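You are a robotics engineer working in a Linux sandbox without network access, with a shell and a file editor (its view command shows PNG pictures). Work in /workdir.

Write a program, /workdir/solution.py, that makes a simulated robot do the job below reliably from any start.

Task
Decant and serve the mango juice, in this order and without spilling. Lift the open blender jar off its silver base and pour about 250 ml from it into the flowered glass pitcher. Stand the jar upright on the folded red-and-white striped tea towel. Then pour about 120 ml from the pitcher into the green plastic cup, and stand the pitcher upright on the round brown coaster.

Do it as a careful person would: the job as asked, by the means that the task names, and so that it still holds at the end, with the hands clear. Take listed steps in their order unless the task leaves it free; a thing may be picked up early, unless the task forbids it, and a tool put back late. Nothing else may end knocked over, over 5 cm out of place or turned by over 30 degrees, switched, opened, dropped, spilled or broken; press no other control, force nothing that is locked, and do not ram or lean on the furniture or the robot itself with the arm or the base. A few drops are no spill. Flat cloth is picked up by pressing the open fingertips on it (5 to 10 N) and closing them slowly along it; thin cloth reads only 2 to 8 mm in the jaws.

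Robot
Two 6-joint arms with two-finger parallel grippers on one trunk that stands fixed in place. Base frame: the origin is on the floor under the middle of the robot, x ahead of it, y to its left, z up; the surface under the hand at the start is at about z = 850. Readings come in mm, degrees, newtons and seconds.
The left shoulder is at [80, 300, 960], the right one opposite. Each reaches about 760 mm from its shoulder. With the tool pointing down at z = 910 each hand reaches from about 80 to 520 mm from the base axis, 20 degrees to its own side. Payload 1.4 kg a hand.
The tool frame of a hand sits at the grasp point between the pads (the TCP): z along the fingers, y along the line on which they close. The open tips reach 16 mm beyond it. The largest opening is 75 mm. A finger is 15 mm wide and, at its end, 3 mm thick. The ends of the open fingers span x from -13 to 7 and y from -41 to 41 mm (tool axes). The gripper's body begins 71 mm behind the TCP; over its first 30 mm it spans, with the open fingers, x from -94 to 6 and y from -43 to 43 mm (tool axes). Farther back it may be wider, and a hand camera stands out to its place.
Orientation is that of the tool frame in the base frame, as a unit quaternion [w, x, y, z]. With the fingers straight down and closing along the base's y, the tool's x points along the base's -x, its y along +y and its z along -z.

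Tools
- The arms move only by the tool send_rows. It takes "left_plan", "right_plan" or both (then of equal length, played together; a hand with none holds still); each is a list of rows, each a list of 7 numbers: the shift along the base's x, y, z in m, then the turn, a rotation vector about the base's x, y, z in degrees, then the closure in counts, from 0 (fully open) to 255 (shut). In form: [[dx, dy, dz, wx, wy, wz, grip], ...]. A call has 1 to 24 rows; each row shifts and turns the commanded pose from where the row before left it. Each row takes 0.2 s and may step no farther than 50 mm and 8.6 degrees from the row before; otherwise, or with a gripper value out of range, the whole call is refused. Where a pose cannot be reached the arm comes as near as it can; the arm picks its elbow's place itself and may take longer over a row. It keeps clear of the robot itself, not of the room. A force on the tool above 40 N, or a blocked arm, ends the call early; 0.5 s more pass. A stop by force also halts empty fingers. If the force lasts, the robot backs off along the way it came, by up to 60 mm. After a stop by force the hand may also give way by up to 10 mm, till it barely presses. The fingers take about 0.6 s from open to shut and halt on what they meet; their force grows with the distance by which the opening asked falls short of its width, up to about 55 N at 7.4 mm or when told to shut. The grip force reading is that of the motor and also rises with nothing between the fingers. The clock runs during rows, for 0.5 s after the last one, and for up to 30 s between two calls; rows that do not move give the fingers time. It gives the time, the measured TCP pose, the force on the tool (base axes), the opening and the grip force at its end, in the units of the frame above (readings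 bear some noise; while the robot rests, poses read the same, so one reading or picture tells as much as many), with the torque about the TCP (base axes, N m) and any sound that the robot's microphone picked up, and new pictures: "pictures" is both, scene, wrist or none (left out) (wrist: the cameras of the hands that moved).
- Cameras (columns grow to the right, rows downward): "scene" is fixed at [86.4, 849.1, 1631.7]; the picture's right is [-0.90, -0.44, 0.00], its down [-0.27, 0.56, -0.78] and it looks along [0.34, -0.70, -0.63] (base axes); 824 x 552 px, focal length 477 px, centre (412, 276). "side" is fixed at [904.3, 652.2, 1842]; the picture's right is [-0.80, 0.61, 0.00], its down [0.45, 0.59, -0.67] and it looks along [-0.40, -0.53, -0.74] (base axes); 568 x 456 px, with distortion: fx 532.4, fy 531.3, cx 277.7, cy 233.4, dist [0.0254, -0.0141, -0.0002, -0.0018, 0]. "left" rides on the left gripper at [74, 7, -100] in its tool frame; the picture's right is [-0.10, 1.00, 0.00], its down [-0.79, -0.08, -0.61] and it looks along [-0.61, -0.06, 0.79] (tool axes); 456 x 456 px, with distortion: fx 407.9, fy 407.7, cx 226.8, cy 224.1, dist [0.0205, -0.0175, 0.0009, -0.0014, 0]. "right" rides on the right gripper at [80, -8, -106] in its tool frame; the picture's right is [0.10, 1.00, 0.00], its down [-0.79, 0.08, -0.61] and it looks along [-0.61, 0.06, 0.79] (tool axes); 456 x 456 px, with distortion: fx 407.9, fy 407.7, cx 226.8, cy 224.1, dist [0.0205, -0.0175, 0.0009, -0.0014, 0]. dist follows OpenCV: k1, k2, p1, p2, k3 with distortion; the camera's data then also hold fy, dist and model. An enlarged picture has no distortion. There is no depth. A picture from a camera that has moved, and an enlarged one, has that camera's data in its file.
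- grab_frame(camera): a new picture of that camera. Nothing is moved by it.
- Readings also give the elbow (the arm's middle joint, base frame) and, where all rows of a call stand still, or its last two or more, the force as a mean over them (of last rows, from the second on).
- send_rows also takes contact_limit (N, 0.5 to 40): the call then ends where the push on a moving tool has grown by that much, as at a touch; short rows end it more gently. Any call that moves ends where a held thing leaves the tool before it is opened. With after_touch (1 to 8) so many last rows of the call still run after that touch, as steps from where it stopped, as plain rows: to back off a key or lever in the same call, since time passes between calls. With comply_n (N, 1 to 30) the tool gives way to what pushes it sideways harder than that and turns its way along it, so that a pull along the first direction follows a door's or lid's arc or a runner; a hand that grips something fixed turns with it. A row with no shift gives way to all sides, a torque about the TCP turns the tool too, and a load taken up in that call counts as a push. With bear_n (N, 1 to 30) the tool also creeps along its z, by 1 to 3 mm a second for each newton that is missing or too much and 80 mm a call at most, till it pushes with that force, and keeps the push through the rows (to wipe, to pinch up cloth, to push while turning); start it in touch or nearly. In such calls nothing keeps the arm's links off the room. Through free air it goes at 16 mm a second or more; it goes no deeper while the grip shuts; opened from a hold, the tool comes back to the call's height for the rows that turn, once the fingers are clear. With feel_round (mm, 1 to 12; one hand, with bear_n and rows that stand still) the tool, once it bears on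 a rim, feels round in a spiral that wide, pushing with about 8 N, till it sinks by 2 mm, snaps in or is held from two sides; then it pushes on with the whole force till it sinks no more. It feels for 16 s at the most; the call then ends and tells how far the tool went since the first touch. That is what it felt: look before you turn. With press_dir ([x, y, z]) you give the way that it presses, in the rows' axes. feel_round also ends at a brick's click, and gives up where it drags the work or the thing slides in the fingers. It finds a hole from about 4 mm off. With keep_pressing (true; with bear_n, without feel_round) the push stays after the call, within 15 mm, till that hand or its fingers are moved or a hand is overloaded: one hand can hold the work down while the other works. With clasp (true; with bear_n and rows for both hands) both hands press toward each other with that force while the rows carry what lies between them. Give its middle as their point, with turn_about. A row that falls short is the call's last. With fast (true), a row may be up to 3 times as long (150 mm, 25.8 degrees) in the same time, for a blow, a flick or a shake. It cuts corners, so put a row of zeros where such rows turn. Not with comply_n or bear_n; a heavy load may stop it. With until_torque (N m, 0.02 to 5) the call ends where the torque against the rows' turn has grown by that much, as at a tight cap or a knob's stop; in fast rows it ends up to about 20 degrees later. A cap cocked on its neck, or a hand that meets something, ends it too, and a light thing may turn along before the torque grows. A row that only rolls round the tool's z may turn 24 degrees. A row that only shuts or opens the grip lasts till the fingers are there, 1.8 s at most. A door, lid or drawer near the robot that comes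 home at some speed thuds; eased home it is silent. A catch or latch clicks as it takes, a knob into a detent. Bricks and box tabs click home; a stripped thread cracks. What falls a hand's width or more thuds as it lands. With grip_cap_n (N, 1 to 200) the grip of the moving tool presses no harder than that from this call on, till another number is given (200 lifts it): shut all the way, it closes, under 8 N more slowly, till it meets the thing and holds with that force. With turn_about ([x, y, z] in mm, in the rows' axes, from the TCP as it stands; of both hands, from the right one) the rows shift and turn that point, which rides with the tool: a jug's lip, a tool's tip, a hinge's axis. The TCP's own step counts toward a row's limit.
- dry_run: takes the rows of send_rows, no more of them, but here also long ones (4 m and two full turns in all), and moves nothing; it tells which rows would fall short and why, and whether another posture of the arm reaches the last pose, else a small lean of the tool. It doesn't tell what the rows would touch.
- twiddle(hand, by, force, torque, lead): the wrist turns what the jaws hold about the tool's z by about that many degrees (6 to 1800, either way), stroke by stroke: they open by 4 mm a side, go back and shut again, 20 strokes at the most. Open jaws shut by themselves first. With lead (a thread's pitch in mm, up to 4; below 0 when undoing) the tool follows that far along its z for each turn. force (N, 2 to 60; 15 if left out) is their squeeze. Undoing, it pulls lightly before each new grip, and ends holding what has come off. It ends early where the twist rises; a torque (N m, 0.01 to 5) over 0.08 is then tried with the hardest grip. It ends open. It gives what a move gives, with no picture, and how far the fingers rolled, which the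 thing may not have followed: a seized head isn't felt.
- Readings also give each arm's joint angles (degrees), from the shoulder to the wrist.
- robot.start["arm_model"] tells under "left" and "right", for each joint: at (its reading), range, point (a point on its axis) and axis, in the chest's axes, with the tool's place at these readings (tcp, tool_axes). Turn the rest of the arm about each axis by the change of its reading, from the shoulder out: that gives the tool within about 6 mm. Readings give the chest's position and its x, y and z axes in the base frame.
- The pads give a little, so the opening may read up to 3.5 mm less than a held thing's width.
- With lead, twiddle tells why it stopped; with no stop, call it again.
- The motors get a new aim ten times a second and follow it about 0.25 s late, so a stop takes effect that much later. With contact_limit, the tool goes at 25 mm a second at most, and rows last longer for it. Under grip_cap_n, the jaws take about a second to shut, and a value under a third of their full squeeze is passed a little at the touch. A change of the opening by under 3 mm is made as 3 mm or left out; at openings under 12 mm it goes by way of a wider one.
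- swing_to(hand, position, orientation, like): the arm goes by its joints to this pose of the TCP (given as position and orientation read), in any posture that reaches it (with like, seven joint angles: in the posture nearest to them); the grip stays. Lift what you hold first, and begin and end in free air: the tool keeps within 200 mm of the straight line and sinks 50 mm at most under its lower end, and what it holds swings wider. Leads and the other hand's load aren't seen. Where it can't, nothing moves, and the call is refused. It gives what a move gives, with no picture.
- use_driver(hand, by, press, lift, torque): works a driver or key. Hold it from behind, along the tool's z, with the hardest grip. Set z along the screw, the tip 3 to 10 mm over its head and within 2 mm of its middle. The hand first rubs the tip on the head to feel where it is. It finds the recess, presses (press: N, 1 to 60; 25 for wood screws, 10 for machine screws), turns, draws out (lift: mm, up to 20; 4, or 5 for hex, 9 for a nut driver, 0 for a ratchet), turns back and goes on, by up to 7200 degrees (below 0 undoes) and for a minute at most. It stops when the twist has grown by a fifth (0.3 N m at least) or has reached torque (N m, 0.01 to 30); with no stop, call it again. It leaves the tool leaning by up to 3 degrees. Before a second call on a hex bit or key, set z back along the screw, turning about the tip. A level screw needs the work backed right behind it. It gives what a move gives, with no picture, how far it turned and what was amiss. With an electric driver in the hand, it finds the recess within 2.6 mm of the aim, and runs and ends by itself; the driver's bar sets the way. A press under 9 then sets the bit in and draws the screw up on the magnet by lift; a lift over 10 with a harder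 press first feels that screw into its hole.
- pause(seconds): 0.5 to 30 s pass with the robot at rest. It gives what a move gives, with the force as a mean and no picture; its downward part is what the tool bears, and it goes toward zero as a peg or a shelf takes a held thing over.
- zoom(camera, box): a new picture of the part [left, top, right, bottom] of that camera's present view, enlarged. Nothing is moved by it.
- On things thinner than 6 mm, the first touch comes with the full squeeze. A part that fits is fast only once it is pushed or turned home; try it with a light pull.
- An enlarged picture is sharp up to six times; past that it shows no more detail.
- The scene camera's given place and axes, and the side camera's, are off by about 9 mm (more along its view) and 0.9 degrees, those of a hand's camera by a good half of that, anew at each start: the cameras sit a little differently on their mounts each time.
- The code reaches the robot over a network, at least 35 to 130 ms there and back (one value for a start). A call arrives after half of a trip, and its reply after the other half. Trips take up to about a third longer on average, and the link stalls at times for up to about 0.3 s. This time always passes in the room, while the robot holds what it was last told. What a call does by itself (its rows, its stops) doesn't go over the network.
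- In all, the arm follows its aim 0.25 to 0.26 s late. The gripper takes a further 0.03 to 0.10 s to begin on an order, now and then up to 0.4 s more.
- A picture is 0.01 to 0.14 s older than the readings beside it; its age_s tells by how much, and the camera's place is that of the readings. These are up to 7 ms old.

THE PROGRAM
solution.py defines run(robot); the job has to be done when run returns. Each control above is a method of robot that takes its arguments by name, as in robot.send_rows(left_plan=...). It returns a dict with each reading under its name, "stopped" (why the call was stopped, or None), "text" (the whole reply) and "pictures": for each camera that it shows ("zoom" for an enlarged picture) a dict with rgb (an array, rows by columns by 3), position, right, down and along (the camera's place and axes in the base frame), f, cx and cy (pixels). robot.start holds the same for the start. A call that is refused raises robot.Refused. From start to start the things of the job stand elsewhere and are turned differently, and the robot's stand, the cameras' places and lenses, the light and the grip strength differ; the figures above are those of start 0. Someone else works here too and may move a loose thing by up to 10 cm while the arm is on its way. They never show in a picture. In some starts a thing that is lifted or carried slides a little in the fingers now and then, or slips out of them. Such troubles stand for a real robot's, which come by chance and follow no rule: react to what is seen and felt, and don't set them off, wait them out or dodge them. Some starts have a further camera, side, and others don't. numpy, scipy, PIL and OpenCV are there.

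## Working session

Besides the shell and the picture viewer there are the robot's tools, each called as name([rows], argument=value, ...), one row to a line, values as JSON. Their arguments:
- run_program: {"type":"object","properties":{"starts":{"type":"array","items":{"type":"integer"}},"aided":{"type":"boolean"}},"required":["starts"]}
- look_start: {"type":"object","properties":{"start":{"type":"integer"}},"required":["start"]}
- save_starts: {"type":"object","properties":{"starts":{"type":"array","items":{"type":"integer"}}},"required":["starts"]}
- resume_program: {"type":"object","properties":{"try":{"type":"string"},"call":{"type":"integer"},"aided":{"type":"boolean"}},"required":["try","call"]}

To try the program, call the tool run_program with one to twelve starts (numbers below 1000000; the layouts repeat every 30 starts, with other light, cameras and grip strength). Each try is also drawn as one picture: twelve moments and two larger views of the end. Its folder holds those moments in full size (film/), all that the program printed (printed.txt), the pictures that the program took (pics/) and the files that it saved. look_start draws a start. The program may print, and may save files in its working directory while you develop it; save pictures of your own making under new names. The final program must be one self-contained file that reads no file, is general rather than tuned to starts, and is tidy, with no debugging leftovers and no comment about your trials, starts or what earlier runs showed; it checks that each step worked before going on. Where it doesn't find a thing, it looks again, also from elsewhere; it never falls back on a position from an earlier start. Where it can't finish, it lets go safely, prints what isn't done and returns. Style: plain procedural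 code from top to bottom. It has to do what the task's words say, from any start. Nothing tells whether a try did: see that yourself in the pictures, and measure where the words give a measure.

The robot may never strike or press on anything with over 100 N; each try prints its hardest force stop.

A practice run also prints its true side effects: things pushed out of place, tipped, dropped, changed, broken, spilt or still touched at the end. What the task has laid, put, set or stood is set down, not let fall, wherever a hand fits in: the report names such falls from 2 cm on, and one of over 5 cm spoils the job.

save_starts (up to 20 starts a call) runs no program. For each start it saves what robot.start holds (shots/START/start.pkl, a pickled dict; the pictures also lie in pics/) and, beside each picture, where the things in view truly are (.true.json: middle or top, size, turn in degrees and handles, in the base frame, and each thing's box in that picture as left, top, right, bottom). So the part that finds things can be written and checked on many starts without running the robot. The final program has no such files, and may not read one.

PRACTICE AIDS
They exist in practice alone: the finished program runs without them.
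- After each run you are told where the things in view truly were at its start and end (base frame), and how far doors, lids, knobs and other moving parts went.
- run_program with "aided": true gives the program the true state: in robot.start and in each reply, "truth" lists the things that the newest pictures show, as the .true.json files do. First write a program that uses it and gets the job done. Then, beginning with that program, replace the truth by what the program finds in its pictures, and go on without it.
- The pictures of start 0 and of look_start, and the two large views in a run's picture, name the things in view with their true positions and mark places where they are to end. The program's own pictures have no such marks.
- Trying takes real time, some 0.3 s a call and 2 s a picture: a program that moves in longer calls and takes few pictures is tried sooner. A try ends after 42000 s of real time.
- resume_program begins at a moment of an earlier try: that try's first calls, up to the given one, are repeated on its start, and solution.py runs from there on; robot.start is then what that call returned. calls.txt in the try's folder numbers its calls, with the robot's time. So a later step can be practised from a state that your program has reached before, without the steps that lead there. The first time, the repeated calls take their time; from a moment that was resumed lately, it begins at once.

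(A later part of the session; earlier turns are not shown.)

run_program(starts=[0,3,5,10,12,27], aided=true)

```text
start 0: the program ran to its end; ended at 628 s after 465 calls; force stops 0; side effects: spilled 107 ml or g; beaker was pushed out of place; beaker is still touched; something was spilt; picture: runs/013_start0/film.png
truly, at the start (base frame, mm): blender jar middle [777.0, 170.0, 1116.0], turned 123.0 degrees; flowered glass pitcher middle [571.0, 101.0, 958.0], turned 5.0 degrees; folded tea towel middle [456.0, 447.0, 858.0], turned -127.0 degrees; plastic cup middle [534.0, -171.0, 900.0], turned 37.0 degrees; coaster middle [368.0, 126.0, 853.0], turned 5.0 degrees; drinking glass middle [625.0, -300.0, 912.0], turned -70.0 degrees; drinking glass middle [635.0, -180.0, 912.0], turned -90.0 degrees; drinking glass middle [640.0, -420.0, 912.0], turned -50.0 degrees; pulse button middle [703.0, 170.0, 902.0], slid to -0.0 (shut 0.0, open 3.0); blender speed dial middle [695.0, 150.0, 936.0], turned to 0.0 degrees (shut 0.0, open 120.0); mango middle [718.0, 398.0, 883.0], turned -28.0 degrees; drinking glass middle [650.0, -550.0, 912.0], turned -30.0 degrees; mango middle [750.0, 477.0, 884.0], turned -20.0 degrees; top counter drawer middle [563.0, 640.0, 735.0], slid to 0.0 (shut 0.0, open 475.0); right counter cupboard door middle [364.0, -393.0, 485.0], turned to 0.0 degrees (shut 0.0, open 108.0); green tray middle [781.0, 464.0, 864.0], turned -115.0 degrees
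truly, at the end (base frame, mm): blender jar middle [447.0, 465.0, 983.0], turned 119.0 degrees; flowered glass pitcher middle [395.0, 125.0, 964.0], turned -13.0 degrees; folded tea towel middle [459.0, 447.0, 858.0], turned -127.0 degrees; plastic cup middle [551.0, -91.0, 900.0], turned 45.0 degrees; coaster middle [370.0, 125.0, 853.0], turned 8.0 degrees; drinking glass middle [635.0, -180.0, 912.0], turned -90.0 degrees; drinking glass middle [625.0, -300.0, 912.0], turned -70.0 degrees; drinking glass middle [640.0, -420.0, 912.0], turned -50.0 degrees; blender speed dial middle [695.0, 150.0, 936.0], turned to 0.0 degrees (shut 0.0, open 120.0); pulse button middle [703.0, 170.0, 902.0], slid to -0.0 (shut 0.0, open 3.0); blender rotor middle [459.0, 444.0, 907.0], turned to -1.3 degrees (shut 0.0, open 360.0); blender base middle [790.0, 150.0, 931.0], turned -90.0 degrees; drive coupling middle [790.0, 150.0, 993.0], turned to 0.0 degrees (shut 0.0, open 360.0); drinking glass middle [650.0, -550.0, 912.0], turned -30.0 degrees
truly, parts that move: pulse button slides from 0 (shut) to 3 (open) mm: -0 at the start, -0 to -0 on the way, -0 at the end; blender speed dial turns from 0 (shut) to 120 (open) degrees: 0 at the start, 0 to 0 on the way, 0 at the end; top counter drawer slides from 0 (shut) to 475 (open) mm: 0 at the start, 0 to 0 on the way, 0 at the end; right counter cupboard door turns from 0 (shut) to 108 (open) degrees: 0 at the start, 0 to 0 on the way, 0 at the end; drive coupling turns from 0 (shut) to 360 (open) degrees: 0 at the start, 0 to 0 on the way, 0 at the end; safety pin slides from 0 (shut) to 5 (open) mm: -0 at the start, -0 to -0 on the way, -0 at the end; blender rotor turns from 0 (shut) to 360 (open) degrees: -1.3 at the start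, -1.3 to -1.3 on the way, -1.3 at the end

start 3: the program ran to its end; ended at 504 s after 363 calls; force stops 0; side effects: beaker tipped; spilled 119 ml or g; beaker was pushed out of place; something was spilt; picture: runs/013_start3/film.png
truly, at the start (base frame, mm): blender jar middle [777.0, 220.0, 1116.0], turned 123.0 degrees; flowered glass pitcher middle [539.0, 72.0, 958.0], turned 101.0 degrees; folded tea towel middle [469.0, 348.0, 858.0], turned 93.0 degrees; plastic cup middle [535.0, -108.0, 900.0], turned -18.0 degrees; coaster middle [378.0, 166.0, 853.0], turned -175.0 degrees; drinking glass middle [625.0, -250.0, 912.0], turned -70.0 degrees; drinking glass middle [640.0, -370.0, 912.0], turned -50.0 degrees; drinking glass middle [635.0, -130.0, 912.0], turned -90.0 degrees; drinking glass middle [650.0, -500.0, 912.0], turned -30.0 degrees; blender speed dial middle [695.0, 200.0, 936.0], turned to 0.0 degrees (shut 0.0, open 120.0); mango middle [718.0, 448.0, 883.0], turned -28.0 degrees; blender base middle [790.0, 200.0, 931.0], turned -90.0 degrees; mango middle [750.0, 527.0, 884.0], turned -20.0 degrees; left counter cupboard door middle [364.0, 143.0, 485.0], turned to 0.0 degrees (shut 0.0, open 108.0); green tray middle [781.0, 514.0, 864.0], turned -115.0 degrees; top counter drawer middle [563.0, 690.0, 735.0], slid to 0.0 (shut 0.0, open 475.0)
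truly, at the end (base frame, mm): blender jar middle [464.0, 363.0, 983.0], turned 106.0 degrees; flowered glass pitcher middle [382.0, 181.0, 964.0], turned 77.0 degrees; folded tea towel middle [473.0, 349.0, 858.0], turned 92.0 degrees; plastic cup middle [551.0, -63.0, 883.0], turned -22.0 degrees; coaster middle [378.0, 166.0, 853.0], turned -175.0 degrees; drinking glass middle [635.0, -130.0, 912.0], turned -90.0 degrees; drinking glass middle [625.0, -250.0, 912.0], turned -70.0 degrees; blender speed dial middle [695.0, 200.0, 936.0], turned to 0.0 degrees (shut 0.0, open 120.0); pulse button middle [703.0, 220.0, 902.0], slid to -0.0 (shut 0.0, open 3.0); blender base middle [790.0, 200.0, 931.0], turned -90.0 degrees; drive coupling middle [790.0, 200.0, 993.0], turned to 0.0 degrees (shut 0.0, open 360.0); drinking glass middle [640.0, -370.0, 912.0], turned -50.0 degrees; blender rotor middle [470.0, 340.0, 907.0], turned to -1.3 degrees (shut 0.0, open 360.0)
truly, parts that move: blender speed dial turns from 0 (shut) to 120 (open) degrees: 0 at the start, 0 to 0 on the way, 0 at the end; left counter cupboard door turns from 0 (shut) to 108 (open) degrees: 0 at the start, 0 to 0 on the way, 0 at the end; top counter drawer slides from 0 (shut) to 475 (open) mm: 0 at the start, 0 to 0 on the way, 0 at the end; pulse button slides from 0 (shut) to 3 (open) mm: -0 at the start, -0 to -0 on the way, -0 at the end; blender rotor turns from 0 (shut) to 360 (open) degrees: -1.3 at the start, -1.4 to -1.3 on the way, -1.3 at the end; drive coupling turns from 0 (shut) to 360 (open) degrees: 0 at the start, 0 to 0 on the way, 0 at the end; safety pin slides from 0 (shut) to 5 (open) mm: -0 at the start, -0 to -0 on the way, -0 at the end

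start 5: the program ran to its end; ended at 326 s after 228 calls; force stops 0; side effects: blender jar is still touched; picture: runs/013_start5/film.png
truly, at the start (base frame, mm): blender jar middle [777.0, 170.0, 1116.0], turned 123.0 degrees; flowered glass pitcher middle [498.0, -63.0, 958.0], turned 3.0 degrees; folded tea towel middle [456.0, 451.0, 858.0], turned 132.0 degrees; plastic cup middle [441.0, -214.0, 900.0], turned -169.0 degrees; coaster middle [512.0, 163.0, 853.0], turned -77.0 degrees; drinking glass middle [625.0, -300.0, 912.0], turned -70.0 degrees; pulse button middle [703.0, 170.0, 902.0], slid to -0.0 (shut 0.0, open 3.0); mango middle [718.0, 398.0, 883.0], turned -28.0 degrees; blender speed dial middle [695.0, 150.0, 936.0], turned to 0.0 degrees (shut 0.0, open 120.0); drinking glass middle [635.0, -180.0, 912.0], turned -90.0 degrees; drinking glass middle [640.0, -420.0, 912.0], turned -50.0 degrees; mango middle [750.0, 477.0, 884.0], turned -20.0 degrees; top counter drawer middle [563.0, 640.0, 735.0], slid to 0.0 (shut 0.0, open 475.0); right counter cupboard door middle [364.0, -393.0, 485.0], turned to 0.0 degrees (shut 0.0, open 108.0); spoon middle [390.0, 750.0, 859.0], turned -90.0 degrees; green tray middle [781.0, 464.0, 864.0], turned -115.0 degrees
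truly, at the end (base frame, mm): blender jar middle [410.0, 123.0, 1126.0], turned 112.0 degrees; flowered glass pitcher middle [498.0, -63.0, 958.0], turned 3.0 degrees; folded tea towel middle [456.0, 451.0, 858.0], turned 132.0 degrees; plastic cup middle [441.0, -214.0, 900.0], turned -169.0 degrees; coaster middle [512.0, 163.0, 853.0], turned -77.0 degrees; blender speed dial middle [695.0, 150.0, 936.0], turned to 0.0 degrees (shut 0.0, open 120.0); pulse button middle [703.0, 170.0, 902.0], slid to -0.0 (shut 0.0, open 3.0); drive coupling middle [790.0, 150.0, 993.0], turned to 0.0 degrees (shut 0.0, open 360.0)
truly, parts that move: pulse button slides from 0 (shut) to 3 (open) mm: -0 at the start, -0 to -0 on the way, -0 at the end; blender speed dial turns from 0 (shut) to 120 (open) degrees: 0 at the start, 0 to 0 on the way, 0 at the end; top counter drawer slides from 0 (shut) to 475 (open) mm: 0 at the start, 0 to 0 on the way, 0 at the end; right counter cupboard door turns from 0 (shut) to 108 (open) degrees: 0 at the start, 0 to 0 on the way, 0 at the end; safety pin slides from 0 (shut) to 5 (open) mm: -0 at the start, -0 to -0 on the way, -0 at the end; drive coupling turns from 0 (shut) to 360 (open) degrees: 0 at the start, 0 to 0 on the way, 0 at the end; blender rotor turns from 0 (shut) to 360 (open) degrees: -1.3 at the start, -1.3 to -1.3 on the way, -1.3 at the end
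Stopped: the jar gives no more juice. Not done: pour from the jar into the pitcher; stand the jar on the towel; pour from the pitcher into the cup; stand the pitcher on the coaster.
The left arm stays where it is: the place is out of reach or too crowded.

start 10: the program ran to its end; ended at 368 s after 277 calls; force stops 0; side effects: pitcher tipped; spilled 243 ml or g; pitcher is still touched; something was spilt; picture: runs/013_start10/film.png
truly, at the start (base frame, mm): blender jar middle [777.0, 170.0, 1116.0], turned 123.0 degrees; flowered glass pitcher middle [454.0, 23.0, 958.0], turned 14.0 degrees; folded tea towel middle [439.0, 430.0, 858.0], turned 69.0 degrees; plastic cup middle [416.0, -183.0, 900.0], turned -129.0 degrees; coaster middle [470.0, 181.0, 853.0], turned -103.0 degrees; drinking glass middle [625.0, -300.0, 912.0], turned -70.0 degrees; drinking glass middle [635.0, -180.0, 912.0], turned -90.0 degrees; drinking glass middle [640.0, -420.0, 912.0], turned -50.0 degrees; pulse button middle [703.0, 170.0, 902.0], slid to -0.0 (shut 0.0, open 3.0); blender speed dial middle [695.0, 150.0, 936.0], turned to 0.0 degrees (shut 0.0, open 120.0); mango middle [718.0, 398.0, 883.0], turned -28.0 degrees; drinking glass middle [650.0, -550.0, 912.0], turned -30.0 degrees; mango middle [750.0, 477.0, 884.0], turned -20.0 degrees; top counter drawer middle [563.0, 640.0, 735.0], slid to 0.0 (shut 0.0, open 475.0); right counter cupboard door middle [364.0, -393.0, 485.0], turned to 0.0 degrees (shut 0.0, open 108.0); green tray middle [781.0, 464.0, 864.0], turned -115.0 degrees
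truly, at the end (base frame, mm): blender jar middle [435.0, 450.0, 983.0], turned 112.0 degrees; flowered glass pitcher middle [558.0, 204.0, 1110.0], turned -170.0 degrees; folded tea towel middle [442.0, 430.0, 858.0], turned 69.0 degrees; plastic cup middle [416.0, -183.0, 900.0], turned -129.0 degrees; coaster middle [462.0, 188.0, 853.0], turned -104.0 degrees; blender speed dial middle [695.0, 150.0, 936.0], turned to 0.0 degrees (shut 0.0, open 120.0); pulse button middle [703.0, 170.0, 902.0], slid to -0.0 (shut 0.0, open 3.0); blender rotor middle [444.0, 427.0, 907.0], turned to -1.3 degrees (shut 0.0, open 360.0); blender base middle [790.0, 150.0, 931.0], turned -90.0 degrees; mango middle [718.0, 398.0, 883.0], turned -28.0 degrees
truly, parts that move: pulse button slides from 0 (shut) to 3 (open) mm: -0 at the start, -0 to -0 on the way, -0 at the end; blender speed dial turns from 0 (shut) to 120 (open) degrees: 0 at the start, 0 to 0 on the way, 0 at the end; top counter drawer slides from 0 (shut) to 475 (open) mm: 0 at the start, 0 to 0 on the way, 0 at the end; right counter cupboard door turns from 0 (shut) to 108 (open) degrees: 0 at the start, 0 to 0 on the way, 0 at the end; blender rotor turns from 0 (shut) to 360 (open) degrees: -1.3 at the start, -1.3 to -1.3 on the way, -1.3 at the end; drive coupling turns from 0 (shut) to 360 (open) degrees: -0 at the start, -0 to -0 on the way, -0 at the end; safety pin slides from 0 (shut) to 5 (open) mm: -0 at the start, -0 to -0 on the way, -0 at the end

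start 12: the program ran to its end; ended at 176 s after 117 calls; force stops 0; side effects: blender jar tipped; spilled 314 ml or g; blender jar is still touched; something was spilt; picture: runs/013_start12/film.png
truly, at the start (base frame, mm): blender jar middle [777.0, 170.0, 1116.0], turned 123.0 degrees; flowered glass pitcher middle [571.0, 43.0, 958.0], turned 100.0 degrees; folded tea towel middle [428.0, 464.0, 858.0], turned -29.0 degrees; plastic cup middle [428.0, -70.0, 900.0], turned -2.0 degrees; coaster middle [389.0, 168.0, 853.0], turned 19.0 degrees; drinking glass middle [625.0, -300.0, 912.0], turned -70.0 degrees; drinking glass middle [635.0, -180.0, 912.0], turned -90.0 degrees; drinking glass middle [640.0, -420.0, 912.0], turned -50.0 degrees; mango middle [718.0, 398.0, 883.0], turned -28.0 degrees; blender speed dial middle [695.0, 150.0, 936.0], turned to 0.0 degrees (shut 0.0, open 120.0); drinking glass middle [650.0, -550.0, 912.0], turned -30.0 degrees; mango middle [750.0, 477.0, 884.0], turned -20.0 degrees; spoon middle [390.0, 750.0, 859.0], turned -90.0 degrees; green tray middle [781.0, 464.0, 864.0], turned -115.0 degrees; blender base middle [790.0, 150.0, 931.0], turned -90.0 degrees
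truly, at the end (base frame, mm): blender jar middle [498.0, 570.0, 1093.0], turned -82.0 degrees; flowered glass pitcher middle [571.0, 43.0, 958.0], turned 100.0 degrees; folded tea towel middle [426.0, 464.0, 858.0], turned -30.0 degrees; plastic cup middle [428.0, -70.0, 900.0], turned -2.0 degrees; coaster middle [389.0, 168.0, 853.0], turned 19.0 degrees; blender rotor middle [504.0, 647.0, 1076.0], turned to -1.3 degrees (shut 0.0, open 360.0); spoon middle [390.0, 750.0, 859.0], turned -90.0 degrees; mango middle [750.0, 477.0, 884.0], turned -20.0 degrees; mango middle [718.0, 398.0, 883.0], turned -28.0 degrees; mango piece middle [686.0, 749.0, 867.0], turned -60.0 degrees; mango middle [790.0, 551.0, 884.0], turned -32.0 degrees; mango piece middle [724.0, 731.0, 867.0], turned 30.0 degrees; steel bowl middle [710.0, 760.0, 882.0], turned -90.0 degrees; mango piece middle [695.0, 787.0, 866.0], turned -153.0 degrees; green tray middle [781.0, 464.0, 864.0], turned -115.0 degrees; mango piece middle [736.0, 776.0, 868.0], turned 119.0 degrees
truly, parts that move: blender speed dial turns from 0 (shut) to 120 (open) degrees: 0 at the start, 0 to 0 on the way, 0 at the end; pulse button slides from 0 (shut) to 3 (open) mm: -0 at the start, -0 to -0 on the way, -0 at the end; drive coupling turns from 0 (shut) to 360 (open) degrees: -0 at the start, -0 to -0 on the way, -0 at the end; safety pin slides from 0 (shut) to 5 (open) mm: -0 at the start, -0 to -0 on the way, -0 at the end; blender rotor turns from 0 (shut) to 360 (open) degrees: -1.3 at the start, -1.3 to -1.3 on the way, -1.3 at the end

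start 27: the program ran to its end; ended at 384 s after 258 calls; force stops 0; side effects: blender jar tipped; spilled 309 ml or g; blender jar was dropped, not set down; something was spilt; picture: runs/013_start27/film.png
truly, at the start (base frame, mm): blender jar middle [777.0, 270.0, 1116.0], turned 123.0 degrees; flowered glass pitcher middle [591.0, 60.0, 958.0], turned -173.0 degrees; folded tea towel middle [413.0, 502.0, 858.0], turned -84.0 degrees; plastic cup middle [412.0, -114.0, 900.0], turned -84.0 degrees; coaster middle [386.0, 259.0, 853.0], turned -42.0 degrees; drinking glass middle [640.0, -320.0, 912.0], turned -50.0 degrees; drinking glass middle [625.0, -200.0, 912.0], turned -70.0 degrees; drinking glass middle [650.0, -450.0, 912.0], turned -30.0 degrees; blender speed dial middle [695.0, 250.0, 936.0], turned to 0.0 degrees (shut 0.0, open 120.0); pulse button middle [703.0, 270.0, 902.0], slid to -0.0 (shut 0.0, open 3.0); drinking glass middle [635.0, -80.0, 912.0], turned -90.0 degrees; mango middle [718.0, 498.0, 883.0], turned -28.0 degrees; blender base middle [790.0, 250.0, 931.0], turned -90.0 degrees; right counter cupboard door middle [364.0, -293.0, 485.0], turned to 0.0 degrees (shut 0.0, open 108.0); left counter cupboard door middle [364.0, 193.0, 485.0], turned to 0.0 degrees (shut 0.0, open 108.0); mango middle [750.0, 577.0, 884.0], turned -20.0 degrees
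truly, at the end (base frame, mm): blender jar middle [561.0, 337.0, 897.0], turned 64.0 degrees; flowered glass pitcher middle [591.0, 60.0, 958.0], turned -173.0 degrees; folded tea towel middle [413.0, 502.0, 858.0], turned -84.0 degrees; plastic cup middle [412.0, -114.0, 900.0], turned -84.0 degrees; coaster middle [383.0, 254.0, 853.0], turned -41.0 degrees
truly, parts that move: blender speed dial turns from 0 (shut) to 120 (open) degrees: 0 at the start, 0 to 0.3 on the way, 0.3 at the end; pulse button slides from 0 (shut) to 3 (open) mm: -0 at the start, -0 to -0 on the way, -0 at the end; right counter cupboard door turns from 0 (shut) to 108 (open) degrees: 0 at the start, 0 to 0 on the way, 0 at the end; left counter cupboard door turns from 0 (shut) to 108 (open) degrees: 0 at the start, 0 to 0 on the way, 0 at the end; blender rotor turns from 0 (shut) to 360 (open) degrees: -1.3 at the start, -1.3 to -1.3 on the way, -1.3 at the end; safety pin slides from 0 (shut) to 5 (open) mm: -0 at the start, -0 to -0 on the way, -0 at the end; drive coupling turns from 0 (shut) to 360 (open) degrees: -0 at the start, -0 to -0 on the way, -0 at the end
Stopped: the jar gives no more juice. Not done: pour from the jar into the pitcher; stand the jar on the towel; pour from the pitcher into the cup; stand the pitcher on the coaster.
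```

```bash
cd /workdir/runs; for k in 0 3 5 10 12 27; do echo "== $k"; grep -E "POURED|level|STOP|SOUND|<|cpu|dump|\] *tilt" 013_start$k/out.txt | sed 's/  */ /g' | grep -vE "level.* c0\.[012]" | cut -c1-150; done | sed "s/np.float64//g; s/src .*//" | head -190
```

```text
== 0
[37 t64] level jar scene L69.6 c0.53 lo14 el33 V382
[37 t64] level jar side L71.2 c0.65 lo19 el58 V395
[37 t64] level jar left L71.3 c0.60 lo14 el41 V396
[173 t228] level pitcher right L14.8 c0.52 lo5 el34 V113
[173 t228] level pitcher side L14.6 c0.82 lo5 el56 V112
[173 t228] POURED pitcher model 154 -> 116 back 89 sd 10 
[185 t243] level pitcher right L23.0 c0.59 lo5 el34 V219
[185 t243] level pitcher side L22.3 c0.68 lo5 el56 V209
[185 t243] POURED pitcher model 242 -> 224 back 108 sd 9 
[197 t260] level pitcher right L29.8 c0.60 lo5 el34 V307
[197 t260] level pitcher side L27.5 c0.51 lo5 el56 V278
[197 t260] POURED pitcher model 274 -> 291 back 90 sd 9 
[248 t335] level pitcher scene L27.7 c0.50 lo5 el42 V280
[248 t335] level pitcher side L27.3 c0.56 lo5 el56 V275
[248 t335] level pitcher left L30.8 c0.88 lo5 el37 V320
[252 t339] level pitcher scene L30.0 c0.82 lo5 el42 V310
[252 t339] level pitcher side L27.3 c0.55 lo5 el56 V275
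[252 t339] level pitcher left L31.7 c0.79 lo5 el50 V332
[298 t391] < find_again False
[298 t391] < find_again False
[305 t402] < pour False
[342 t448] POURED cup model 64 -> 23 back 86 sd 6 
[354 t462] POURED cup model 82 -> 82 back 86 sd 9 
[366 t477] POURED cup model 111 -> 111 back 86 sd 11 
[378 t493] level cup left L33.9 c0.60 lo11 el60 V73
[378 t493] POURED cup model 118 -> 81 back 124 sd 6 
[390 t508] level cup left L46.5 c0.74 lo11 el60 V107
[390 t508] level cup side L45.1 c0.57 lo42 el47 V103
[390 t508] POURED cup model 126 -> 108 back 142 sd 4 
[402 t523] level cup left L54.6 c0.74 lo10 el60 V131
[402 t523] level cup side L52.7 c0.69 lo42 el47 V125
[402 t523] POURED cup model 118 -> 126 back 134 sd 4 
[430 t559] < find_again False
[441 t575] < find_again False
[447 t591] level pitcher scene L12.9 c0.58 lo146 el45 V90
[447 t591] level pitcher side L14.0 c0.82 lo5 el53 V104
[447 t591] level pitcher left L14.0 c0.91 lo5 el37 V104
[451 t594] level pitcher scene L13.6 c0.86 lo5 el45 V99
[451 t594] level pitcher side L14.0 c0.82 lo5 el53 V104
[451 t594] level pitcher left L14.6 c0.83 lo5 el51 V111
[455 t603] level cup side L52.7 c0.77 lo42 el47 V125
[455 t603] level cup right L52.6 c0.83 lo33 el55 V125
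[458 t606] level cup side L52.7 c0.77 lo42 el47 V125
[458 t606] level cup right L52.6 c0.63 lo3 el73 V125
[465 t628] cpu 89 real 7282 pics 248 {'jar': 98, 'pitcher': 165, 'cup': 126}
== 3
[37 t66] level jar scene L72.9 c0.61 lo14 el36 V409
[37 t66] level jar side L72.6 c0.74 lo18 el63 V407
[37 t66] level jar left L71.8 c0.60 lo14 el42 V400
[53 t84] < find_again False
[116 t170] level pitcher right L13.3 c0.86 lo5 el33 V95
[116 t170] level pitcher scene L14.6 c0.87 lo5 el46 V111
[116 t170] level pitcher side L14.2 c0.78 lo5 el55 V106
[116 t170] POURED pitcher model 110 -> 103 back 57 sd 8 
[128 t186] level pitcher right L20.4 c0.85 lo5 el33 V186
[128 t186] level pitcher scene L21.5 c0.82 lo5 el46 V199
[128 t186] level pitcher side L20.5 c0.73 lo5 el55 V187
[128 t186] POURED pitcher model 239 -> 202 back 94 sd 7 
[140 t200] level pitcher right L23.3 c0.84 lo5 el33 V222
[140 t200] level pitcher scene L24.3 c0.81 lo5 el46 V236
[140 t200] level pitcher side L23.2 c0.73 lo5 el55 V222
[140 t200] POURED pitcher model 229 -> 227 back 95 sd 7 
[152 t215] level pitcher right L25.0 c0.83 lo5 el33 V245
[152 t215] level pitcher scene L25.5 c0.79 lo5 el46 V252
[152 t215] level pitcher side L24.2 c0.71 lo5 el55 V235
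[152 t215] POURED pitcher model 239 -> 243 back 91 sd 7 
[192 t275] level jar scene L44.7 c0.76 lo14 el38 V201
[192 t275] level jar side L45.7 c0.46 lo14 el59 V207
[192 t275] level jar left L42.8 c0.75 lo14 el36 V188
[196 t279] level jar scene L44.6 c0.76 lo14 el38 V200
[196 t279] level jar side L45.6 c0.46 lo14 el59 V206
[196 t279] level jar left L43.4 c0.68 lo14 el44 V192
[201 t287] level pitcher scene L25.3 c0.83 lo5 el46 V248
[201 t287] level pitcher side L24.1 c0.75 lo5 el55 V233
[201 t287] level pitcher left L24.2 c0.84 lo5 el37 V234
[205 t291] level pitcher scene L25.2 c0.80 lo5 el46 V248
[205 t291] level pitcher side L24.1 c0.72 lo5 el55 V233
[205 t291] level pitcher left L25.3 c0.76 lo5 el49 V249
[289 t384] POURED cup model 68 -> 21 back 91 sd 5 
[301 t399] level cup right L52.3 c0.70 lo10 el60 V124
[301 t399] level cup scene L51.6 c0.84 lo32 el51 V122
[301 t399] level cup side L51.3 c0.57 lo36 el49 V121
[301 t399] POURED cup model 84 -> 117 back 58 sd 3 
[326 t432] < find_again False
[336 t449] < find_again False
[342 t464] level pitcher scene L16.0 c0.77 lo5 el42 V129
[342 t464] level pitcher side L15.6 c0.91 lo5 el52 V123
[342 t464] level pitcher left L15.7 c0.93 lo5 el38 V125
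[346 t467] level pitcher scene L16.1 c0.76 lo5 el42 V131
[346 t467] level pitcher side L15.5 c0.91 lo5 el52 V123
[346 t467] level pitcher left L16.7 c0.92 lo5 el48 V137
[351 t478] level cup scene L51.6 c0.83 lo32 el51 V122
[351 t478] level cup side L51.3 c0.69 lo36 el49 V121
[351 t478] level cup right L51.4 c0.75 lo33 el55 V121
[355 t481] level cup scene L51.6 c0.81 lo32 el51 V122
[355 t481] level cup side L51.3 c0.67 lo36 el49 V121
[355 t481] level cup right L52.4 c0.43 lo3 el73 V124
[363 t504] cpu 69 real 5513 pics 206 {'jar': 162, 'pitcher': 126, 'cup': 117}
== 5
[64 t118] level jar scene L73.7 c0.56 lo23 el65 V416
[64 t118] level jar side L71.7 c0.64 lo14 el51 V399
[64 t118] level jar left L77.5 c0.50 lo14 el40 V447
[152 t227] level pitcher right L11.2 c0.63 lo5 el37 V69
[152 t227] POURED pitcher model 131 -> 76 back 105 sd 12 
[164 t242] level pitcher right L20.2 c0.49 lo5 el37 V183
[164 t242] POURED pitcher model 203 -> 191 back 117 sd 10 
[176 t256] level pitcher right L22.6 c0.47 lo5 el37 V214
[176 t256] POURED pitcher model 228 -> 220 back 125 sd 10 
[188 t271] level pitcher right L23.5 c0.49 lo5 el37 V225
[188 t271] POURED pitcher model 228 -> 226 back 126 sd 10 
[200 t286] level pitcher right L23.6 c0.51 lo5 el37 V226
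[200 t286] POURED pitcher model 226 -> 226 back 126 sd 10 
[212 t300] level pitcher right L24.5 c0.51 lo5 el37 V238
[212 t300] POURED pitcher model 230 -> 235 back 121 sd 10 
[224 t315] level pitcher right L25.4 c0.55 lo5 el37 V249
[224 t315] POURED pitcher model 235 -> 243 back 112 sd 10 
[227 t322] <! pour GiveUp('the jar gives no more juice')
[228 t326] <! put_aside GiveUp('the place is out of reach or too crowded')
[228 t326] cpu 56 real 5317 pics 126 {'jar': 182, 'pitcher': 243, 'cup': 0}
== 10
[38 t63] level jar scene L71.8 c0.51 lo17 el34 V400
[38 t63] level jar side L71.8 c0.66 lo17 el49 V400
[38 t63] level jar left L72.5 c0.56 lo14 el39 V406
[130 t175] level pitcher right L14.0 c0.61 lo5 el35 V103
[130 t175] level pitcher scene L14.7 c0.82 lo5 el42 V112
[130 t175] level pitcher side L13.9 c0.94 lo5 el45 V103
[130 t175] POURED pitcher model 127 -> 107 back 70 sd 7 
[142 t190] level pitcher right L22.2 c0.52 lo5 el35 V208
[142 t190] level pitcher scene L23.2 c0.77 lo5 el42 V222
[142 t190] level pitcher side L22.1 c0.91 lo5 el45 V207
[142 t190] POURED pitcher model 253 -> 221 back 102 sd 7 
[154 t204] level pitcher right L25.8 c0.52 lo5 el35 V255
[154 t204] level pitcher scene L26.3 c0.76 lo5 el42 V261
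[154 t204] level pitcher side L25.2 c0.91 lo5 el45 V248
[154 t204] POURED pitcher model 257 -> 255 back 103 sd 7 
[188 t252] < find_again False
[195 t270] level jar scene L40.3 c0.63 lo14 el50 V171
[195 t270] level jar side L41.9 c0.45 lo14 el56 V182
[195 t270] level jar left L40.4 c0.72 lo14 el34 V171
[199 t272] level jar scene L40.7 c0.66 lo14 el50 V174
[199 t272] level jar side L41.9 c0.46 lo14 el56 V182
[199 t272] level jar left L40.7 c0.70 lo14 el47 V174
[204 t280] level pitcher side L25.1 c0.92 lo5 el45 V246
[204 t280] level pitcher left L26.3 c0.89 lo5 el36 V261
[208 t284] level pitcher scene L25.4 c0.89 lo5 el42 V249
[208 t284] level pitcher side L25.1 c0.93 lo5 el45 V246
[208 t284] level pitcher left L26.6 c0.85 lo5 el50 V265
[213 t293] level pitcher scene L27.3 c0.44 lo5 el42 V274
[213 t293] level pitcher side L26.0 c0.85 lo5 el45 V257
[213 t293] level pitcher left L25.7 c0.86 lo5 el36 V254
[217 t298] level pitcher scene L25.5 c0.79 lo5 el42 V252
[217 t298] level pitcher side L25.7 c0.85 lo5 el45 V254
[217 t298] level pitcher left L26.0 c0.78 lo5 el49 V258
[268 t341] dump ((0.007583275446123139), array([459.84808536, 186.02605836, 955.29016743]), (30.0))
[274 t368] tilt 113.53754691657754
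[277 t368] cpu 64 real 4201 pics 155 {'jar': 146, 'pitcher': 0, 'cup': 0}
== 12
[37 t62] level jar scene L72.2 c0.68 lo26 el67 V404
[37 t62] level jar side L71.7 c0.81 lo28 el68 V399
[37 t62] level jar left L41.0 c0.33 lo14 el39 V176
[49 t93] level jar scene L72.0 c0.61 lo41 el68 V402
[49 t93] level jar side L71.7 c0.78 lo22 el68 V399
[49 t93] level jar left L71.4 c0.53 lo14 el36 V397
[53 t96] level jar scene L72.1 c0.63 lo42 el68 V402
[53 t96] level jar side L71.7 c0.77 lo22 el68 V399
[53 t96] level jar left L73.0 c0.47 lo14 el46 V410
[108 t148] dump ((21.829622666440997), array([491.59873921, 470.83993327, 966.97292374]), (82.5))
[114 t176] tilt 100.49630477165842
[117 t176] cpu 34 real 1311 pics 63 {'jar': 0, 'pitcher': 0, 'cup': 0}
== 27
[69 t127] level jar scene L73.2 c0.68 lo20 el63 V411
[69 t127] level jar side L72.8 c0.33 lo16 el52 V408
[69 t127] level jar left L72.9 c0.59 lo14 el39 V409
[131 t210] STOP time_s: 210.4
[132 t212] STOP time_s: 212.3
[132 t212] <! pick_up Stopped('the left arm was stopped in row 17 (left hand): the arm was blocked; the commanded pose is now the measured one')
[133 t215] STOP time_s: 215.3
[134 t216] <! approach Stopped('the left arm was stopped in row 9 (left hand): the arm was blocked; the commanded pose is now the measured one')
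[134 t216] <! pour Stopped('the left arm was stopped in row 9 (left hand): the arm was blocked; the commanded pose is now the measured one')
[168 t252] POURED pitcher model 0 -> 0 back 50 sd 35 
[180 t266] POURED pitcher model 0 -> 0 back 50 sd 35 
[192 t280] POURED pitcher model 0 -> 0 back 50 sd 35 
[204 t293] POURED pitcher model 0 -> 0 back 50 sd 36 
[216 t307] POURED pitcher model 0 -> 0 back 50 sd 36 
[228 t320] POURED pitcher model 0 -> 0 back 50 sd 36 
[240 t335] POURED pitcher model 0 -> 0 back 50 sd 36 
[243 t341] <! pour GiveUp('the jar gives no more juice')
[258 t384] cpu 56 real 5373 pics 129 {'jar': 410, 'pitcher': 0, 'cup': 0}
```

```bash
cd /workdir && ls && ls runs | tail -30 && wc -l src/*.py && cat mk2.sh
```

```text
dev
mk.sh
mk2.sh
mont.py
pics
pr.sh
runs
shots
solution.py
src
start0
tab.py
v
004_start3
005_start3
006_start3
007_start3
008_start3
009_start3
010_start0
010_start17
010_start5
010_start7
011_start0
011_start3
012_start1
012_start10
012_start13
012_start16
012_start18
012_start2
012_start22
012_start23
012_start27
012_start29
012_start5
012_start8
013_start0
013_start10
013_start12
013_start27
013_start3
013_start5
  208 src/a_geo.py
  124 src/b_shapes.py
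  131 src/c_know.py
  104 src/d_move.py
  264 src/e_plan.py
  121 src/f_view.py
  438 src/g_see.py
   54 src/g_tell.py
  501 src/h_task.py
 1945 total
#!/bin/bash
# mk2.sh [extra dev files]: development build with logging
cd /workdir; cat src/[a-h]_*.py "$@" dev/dbg.py > solution.py
```

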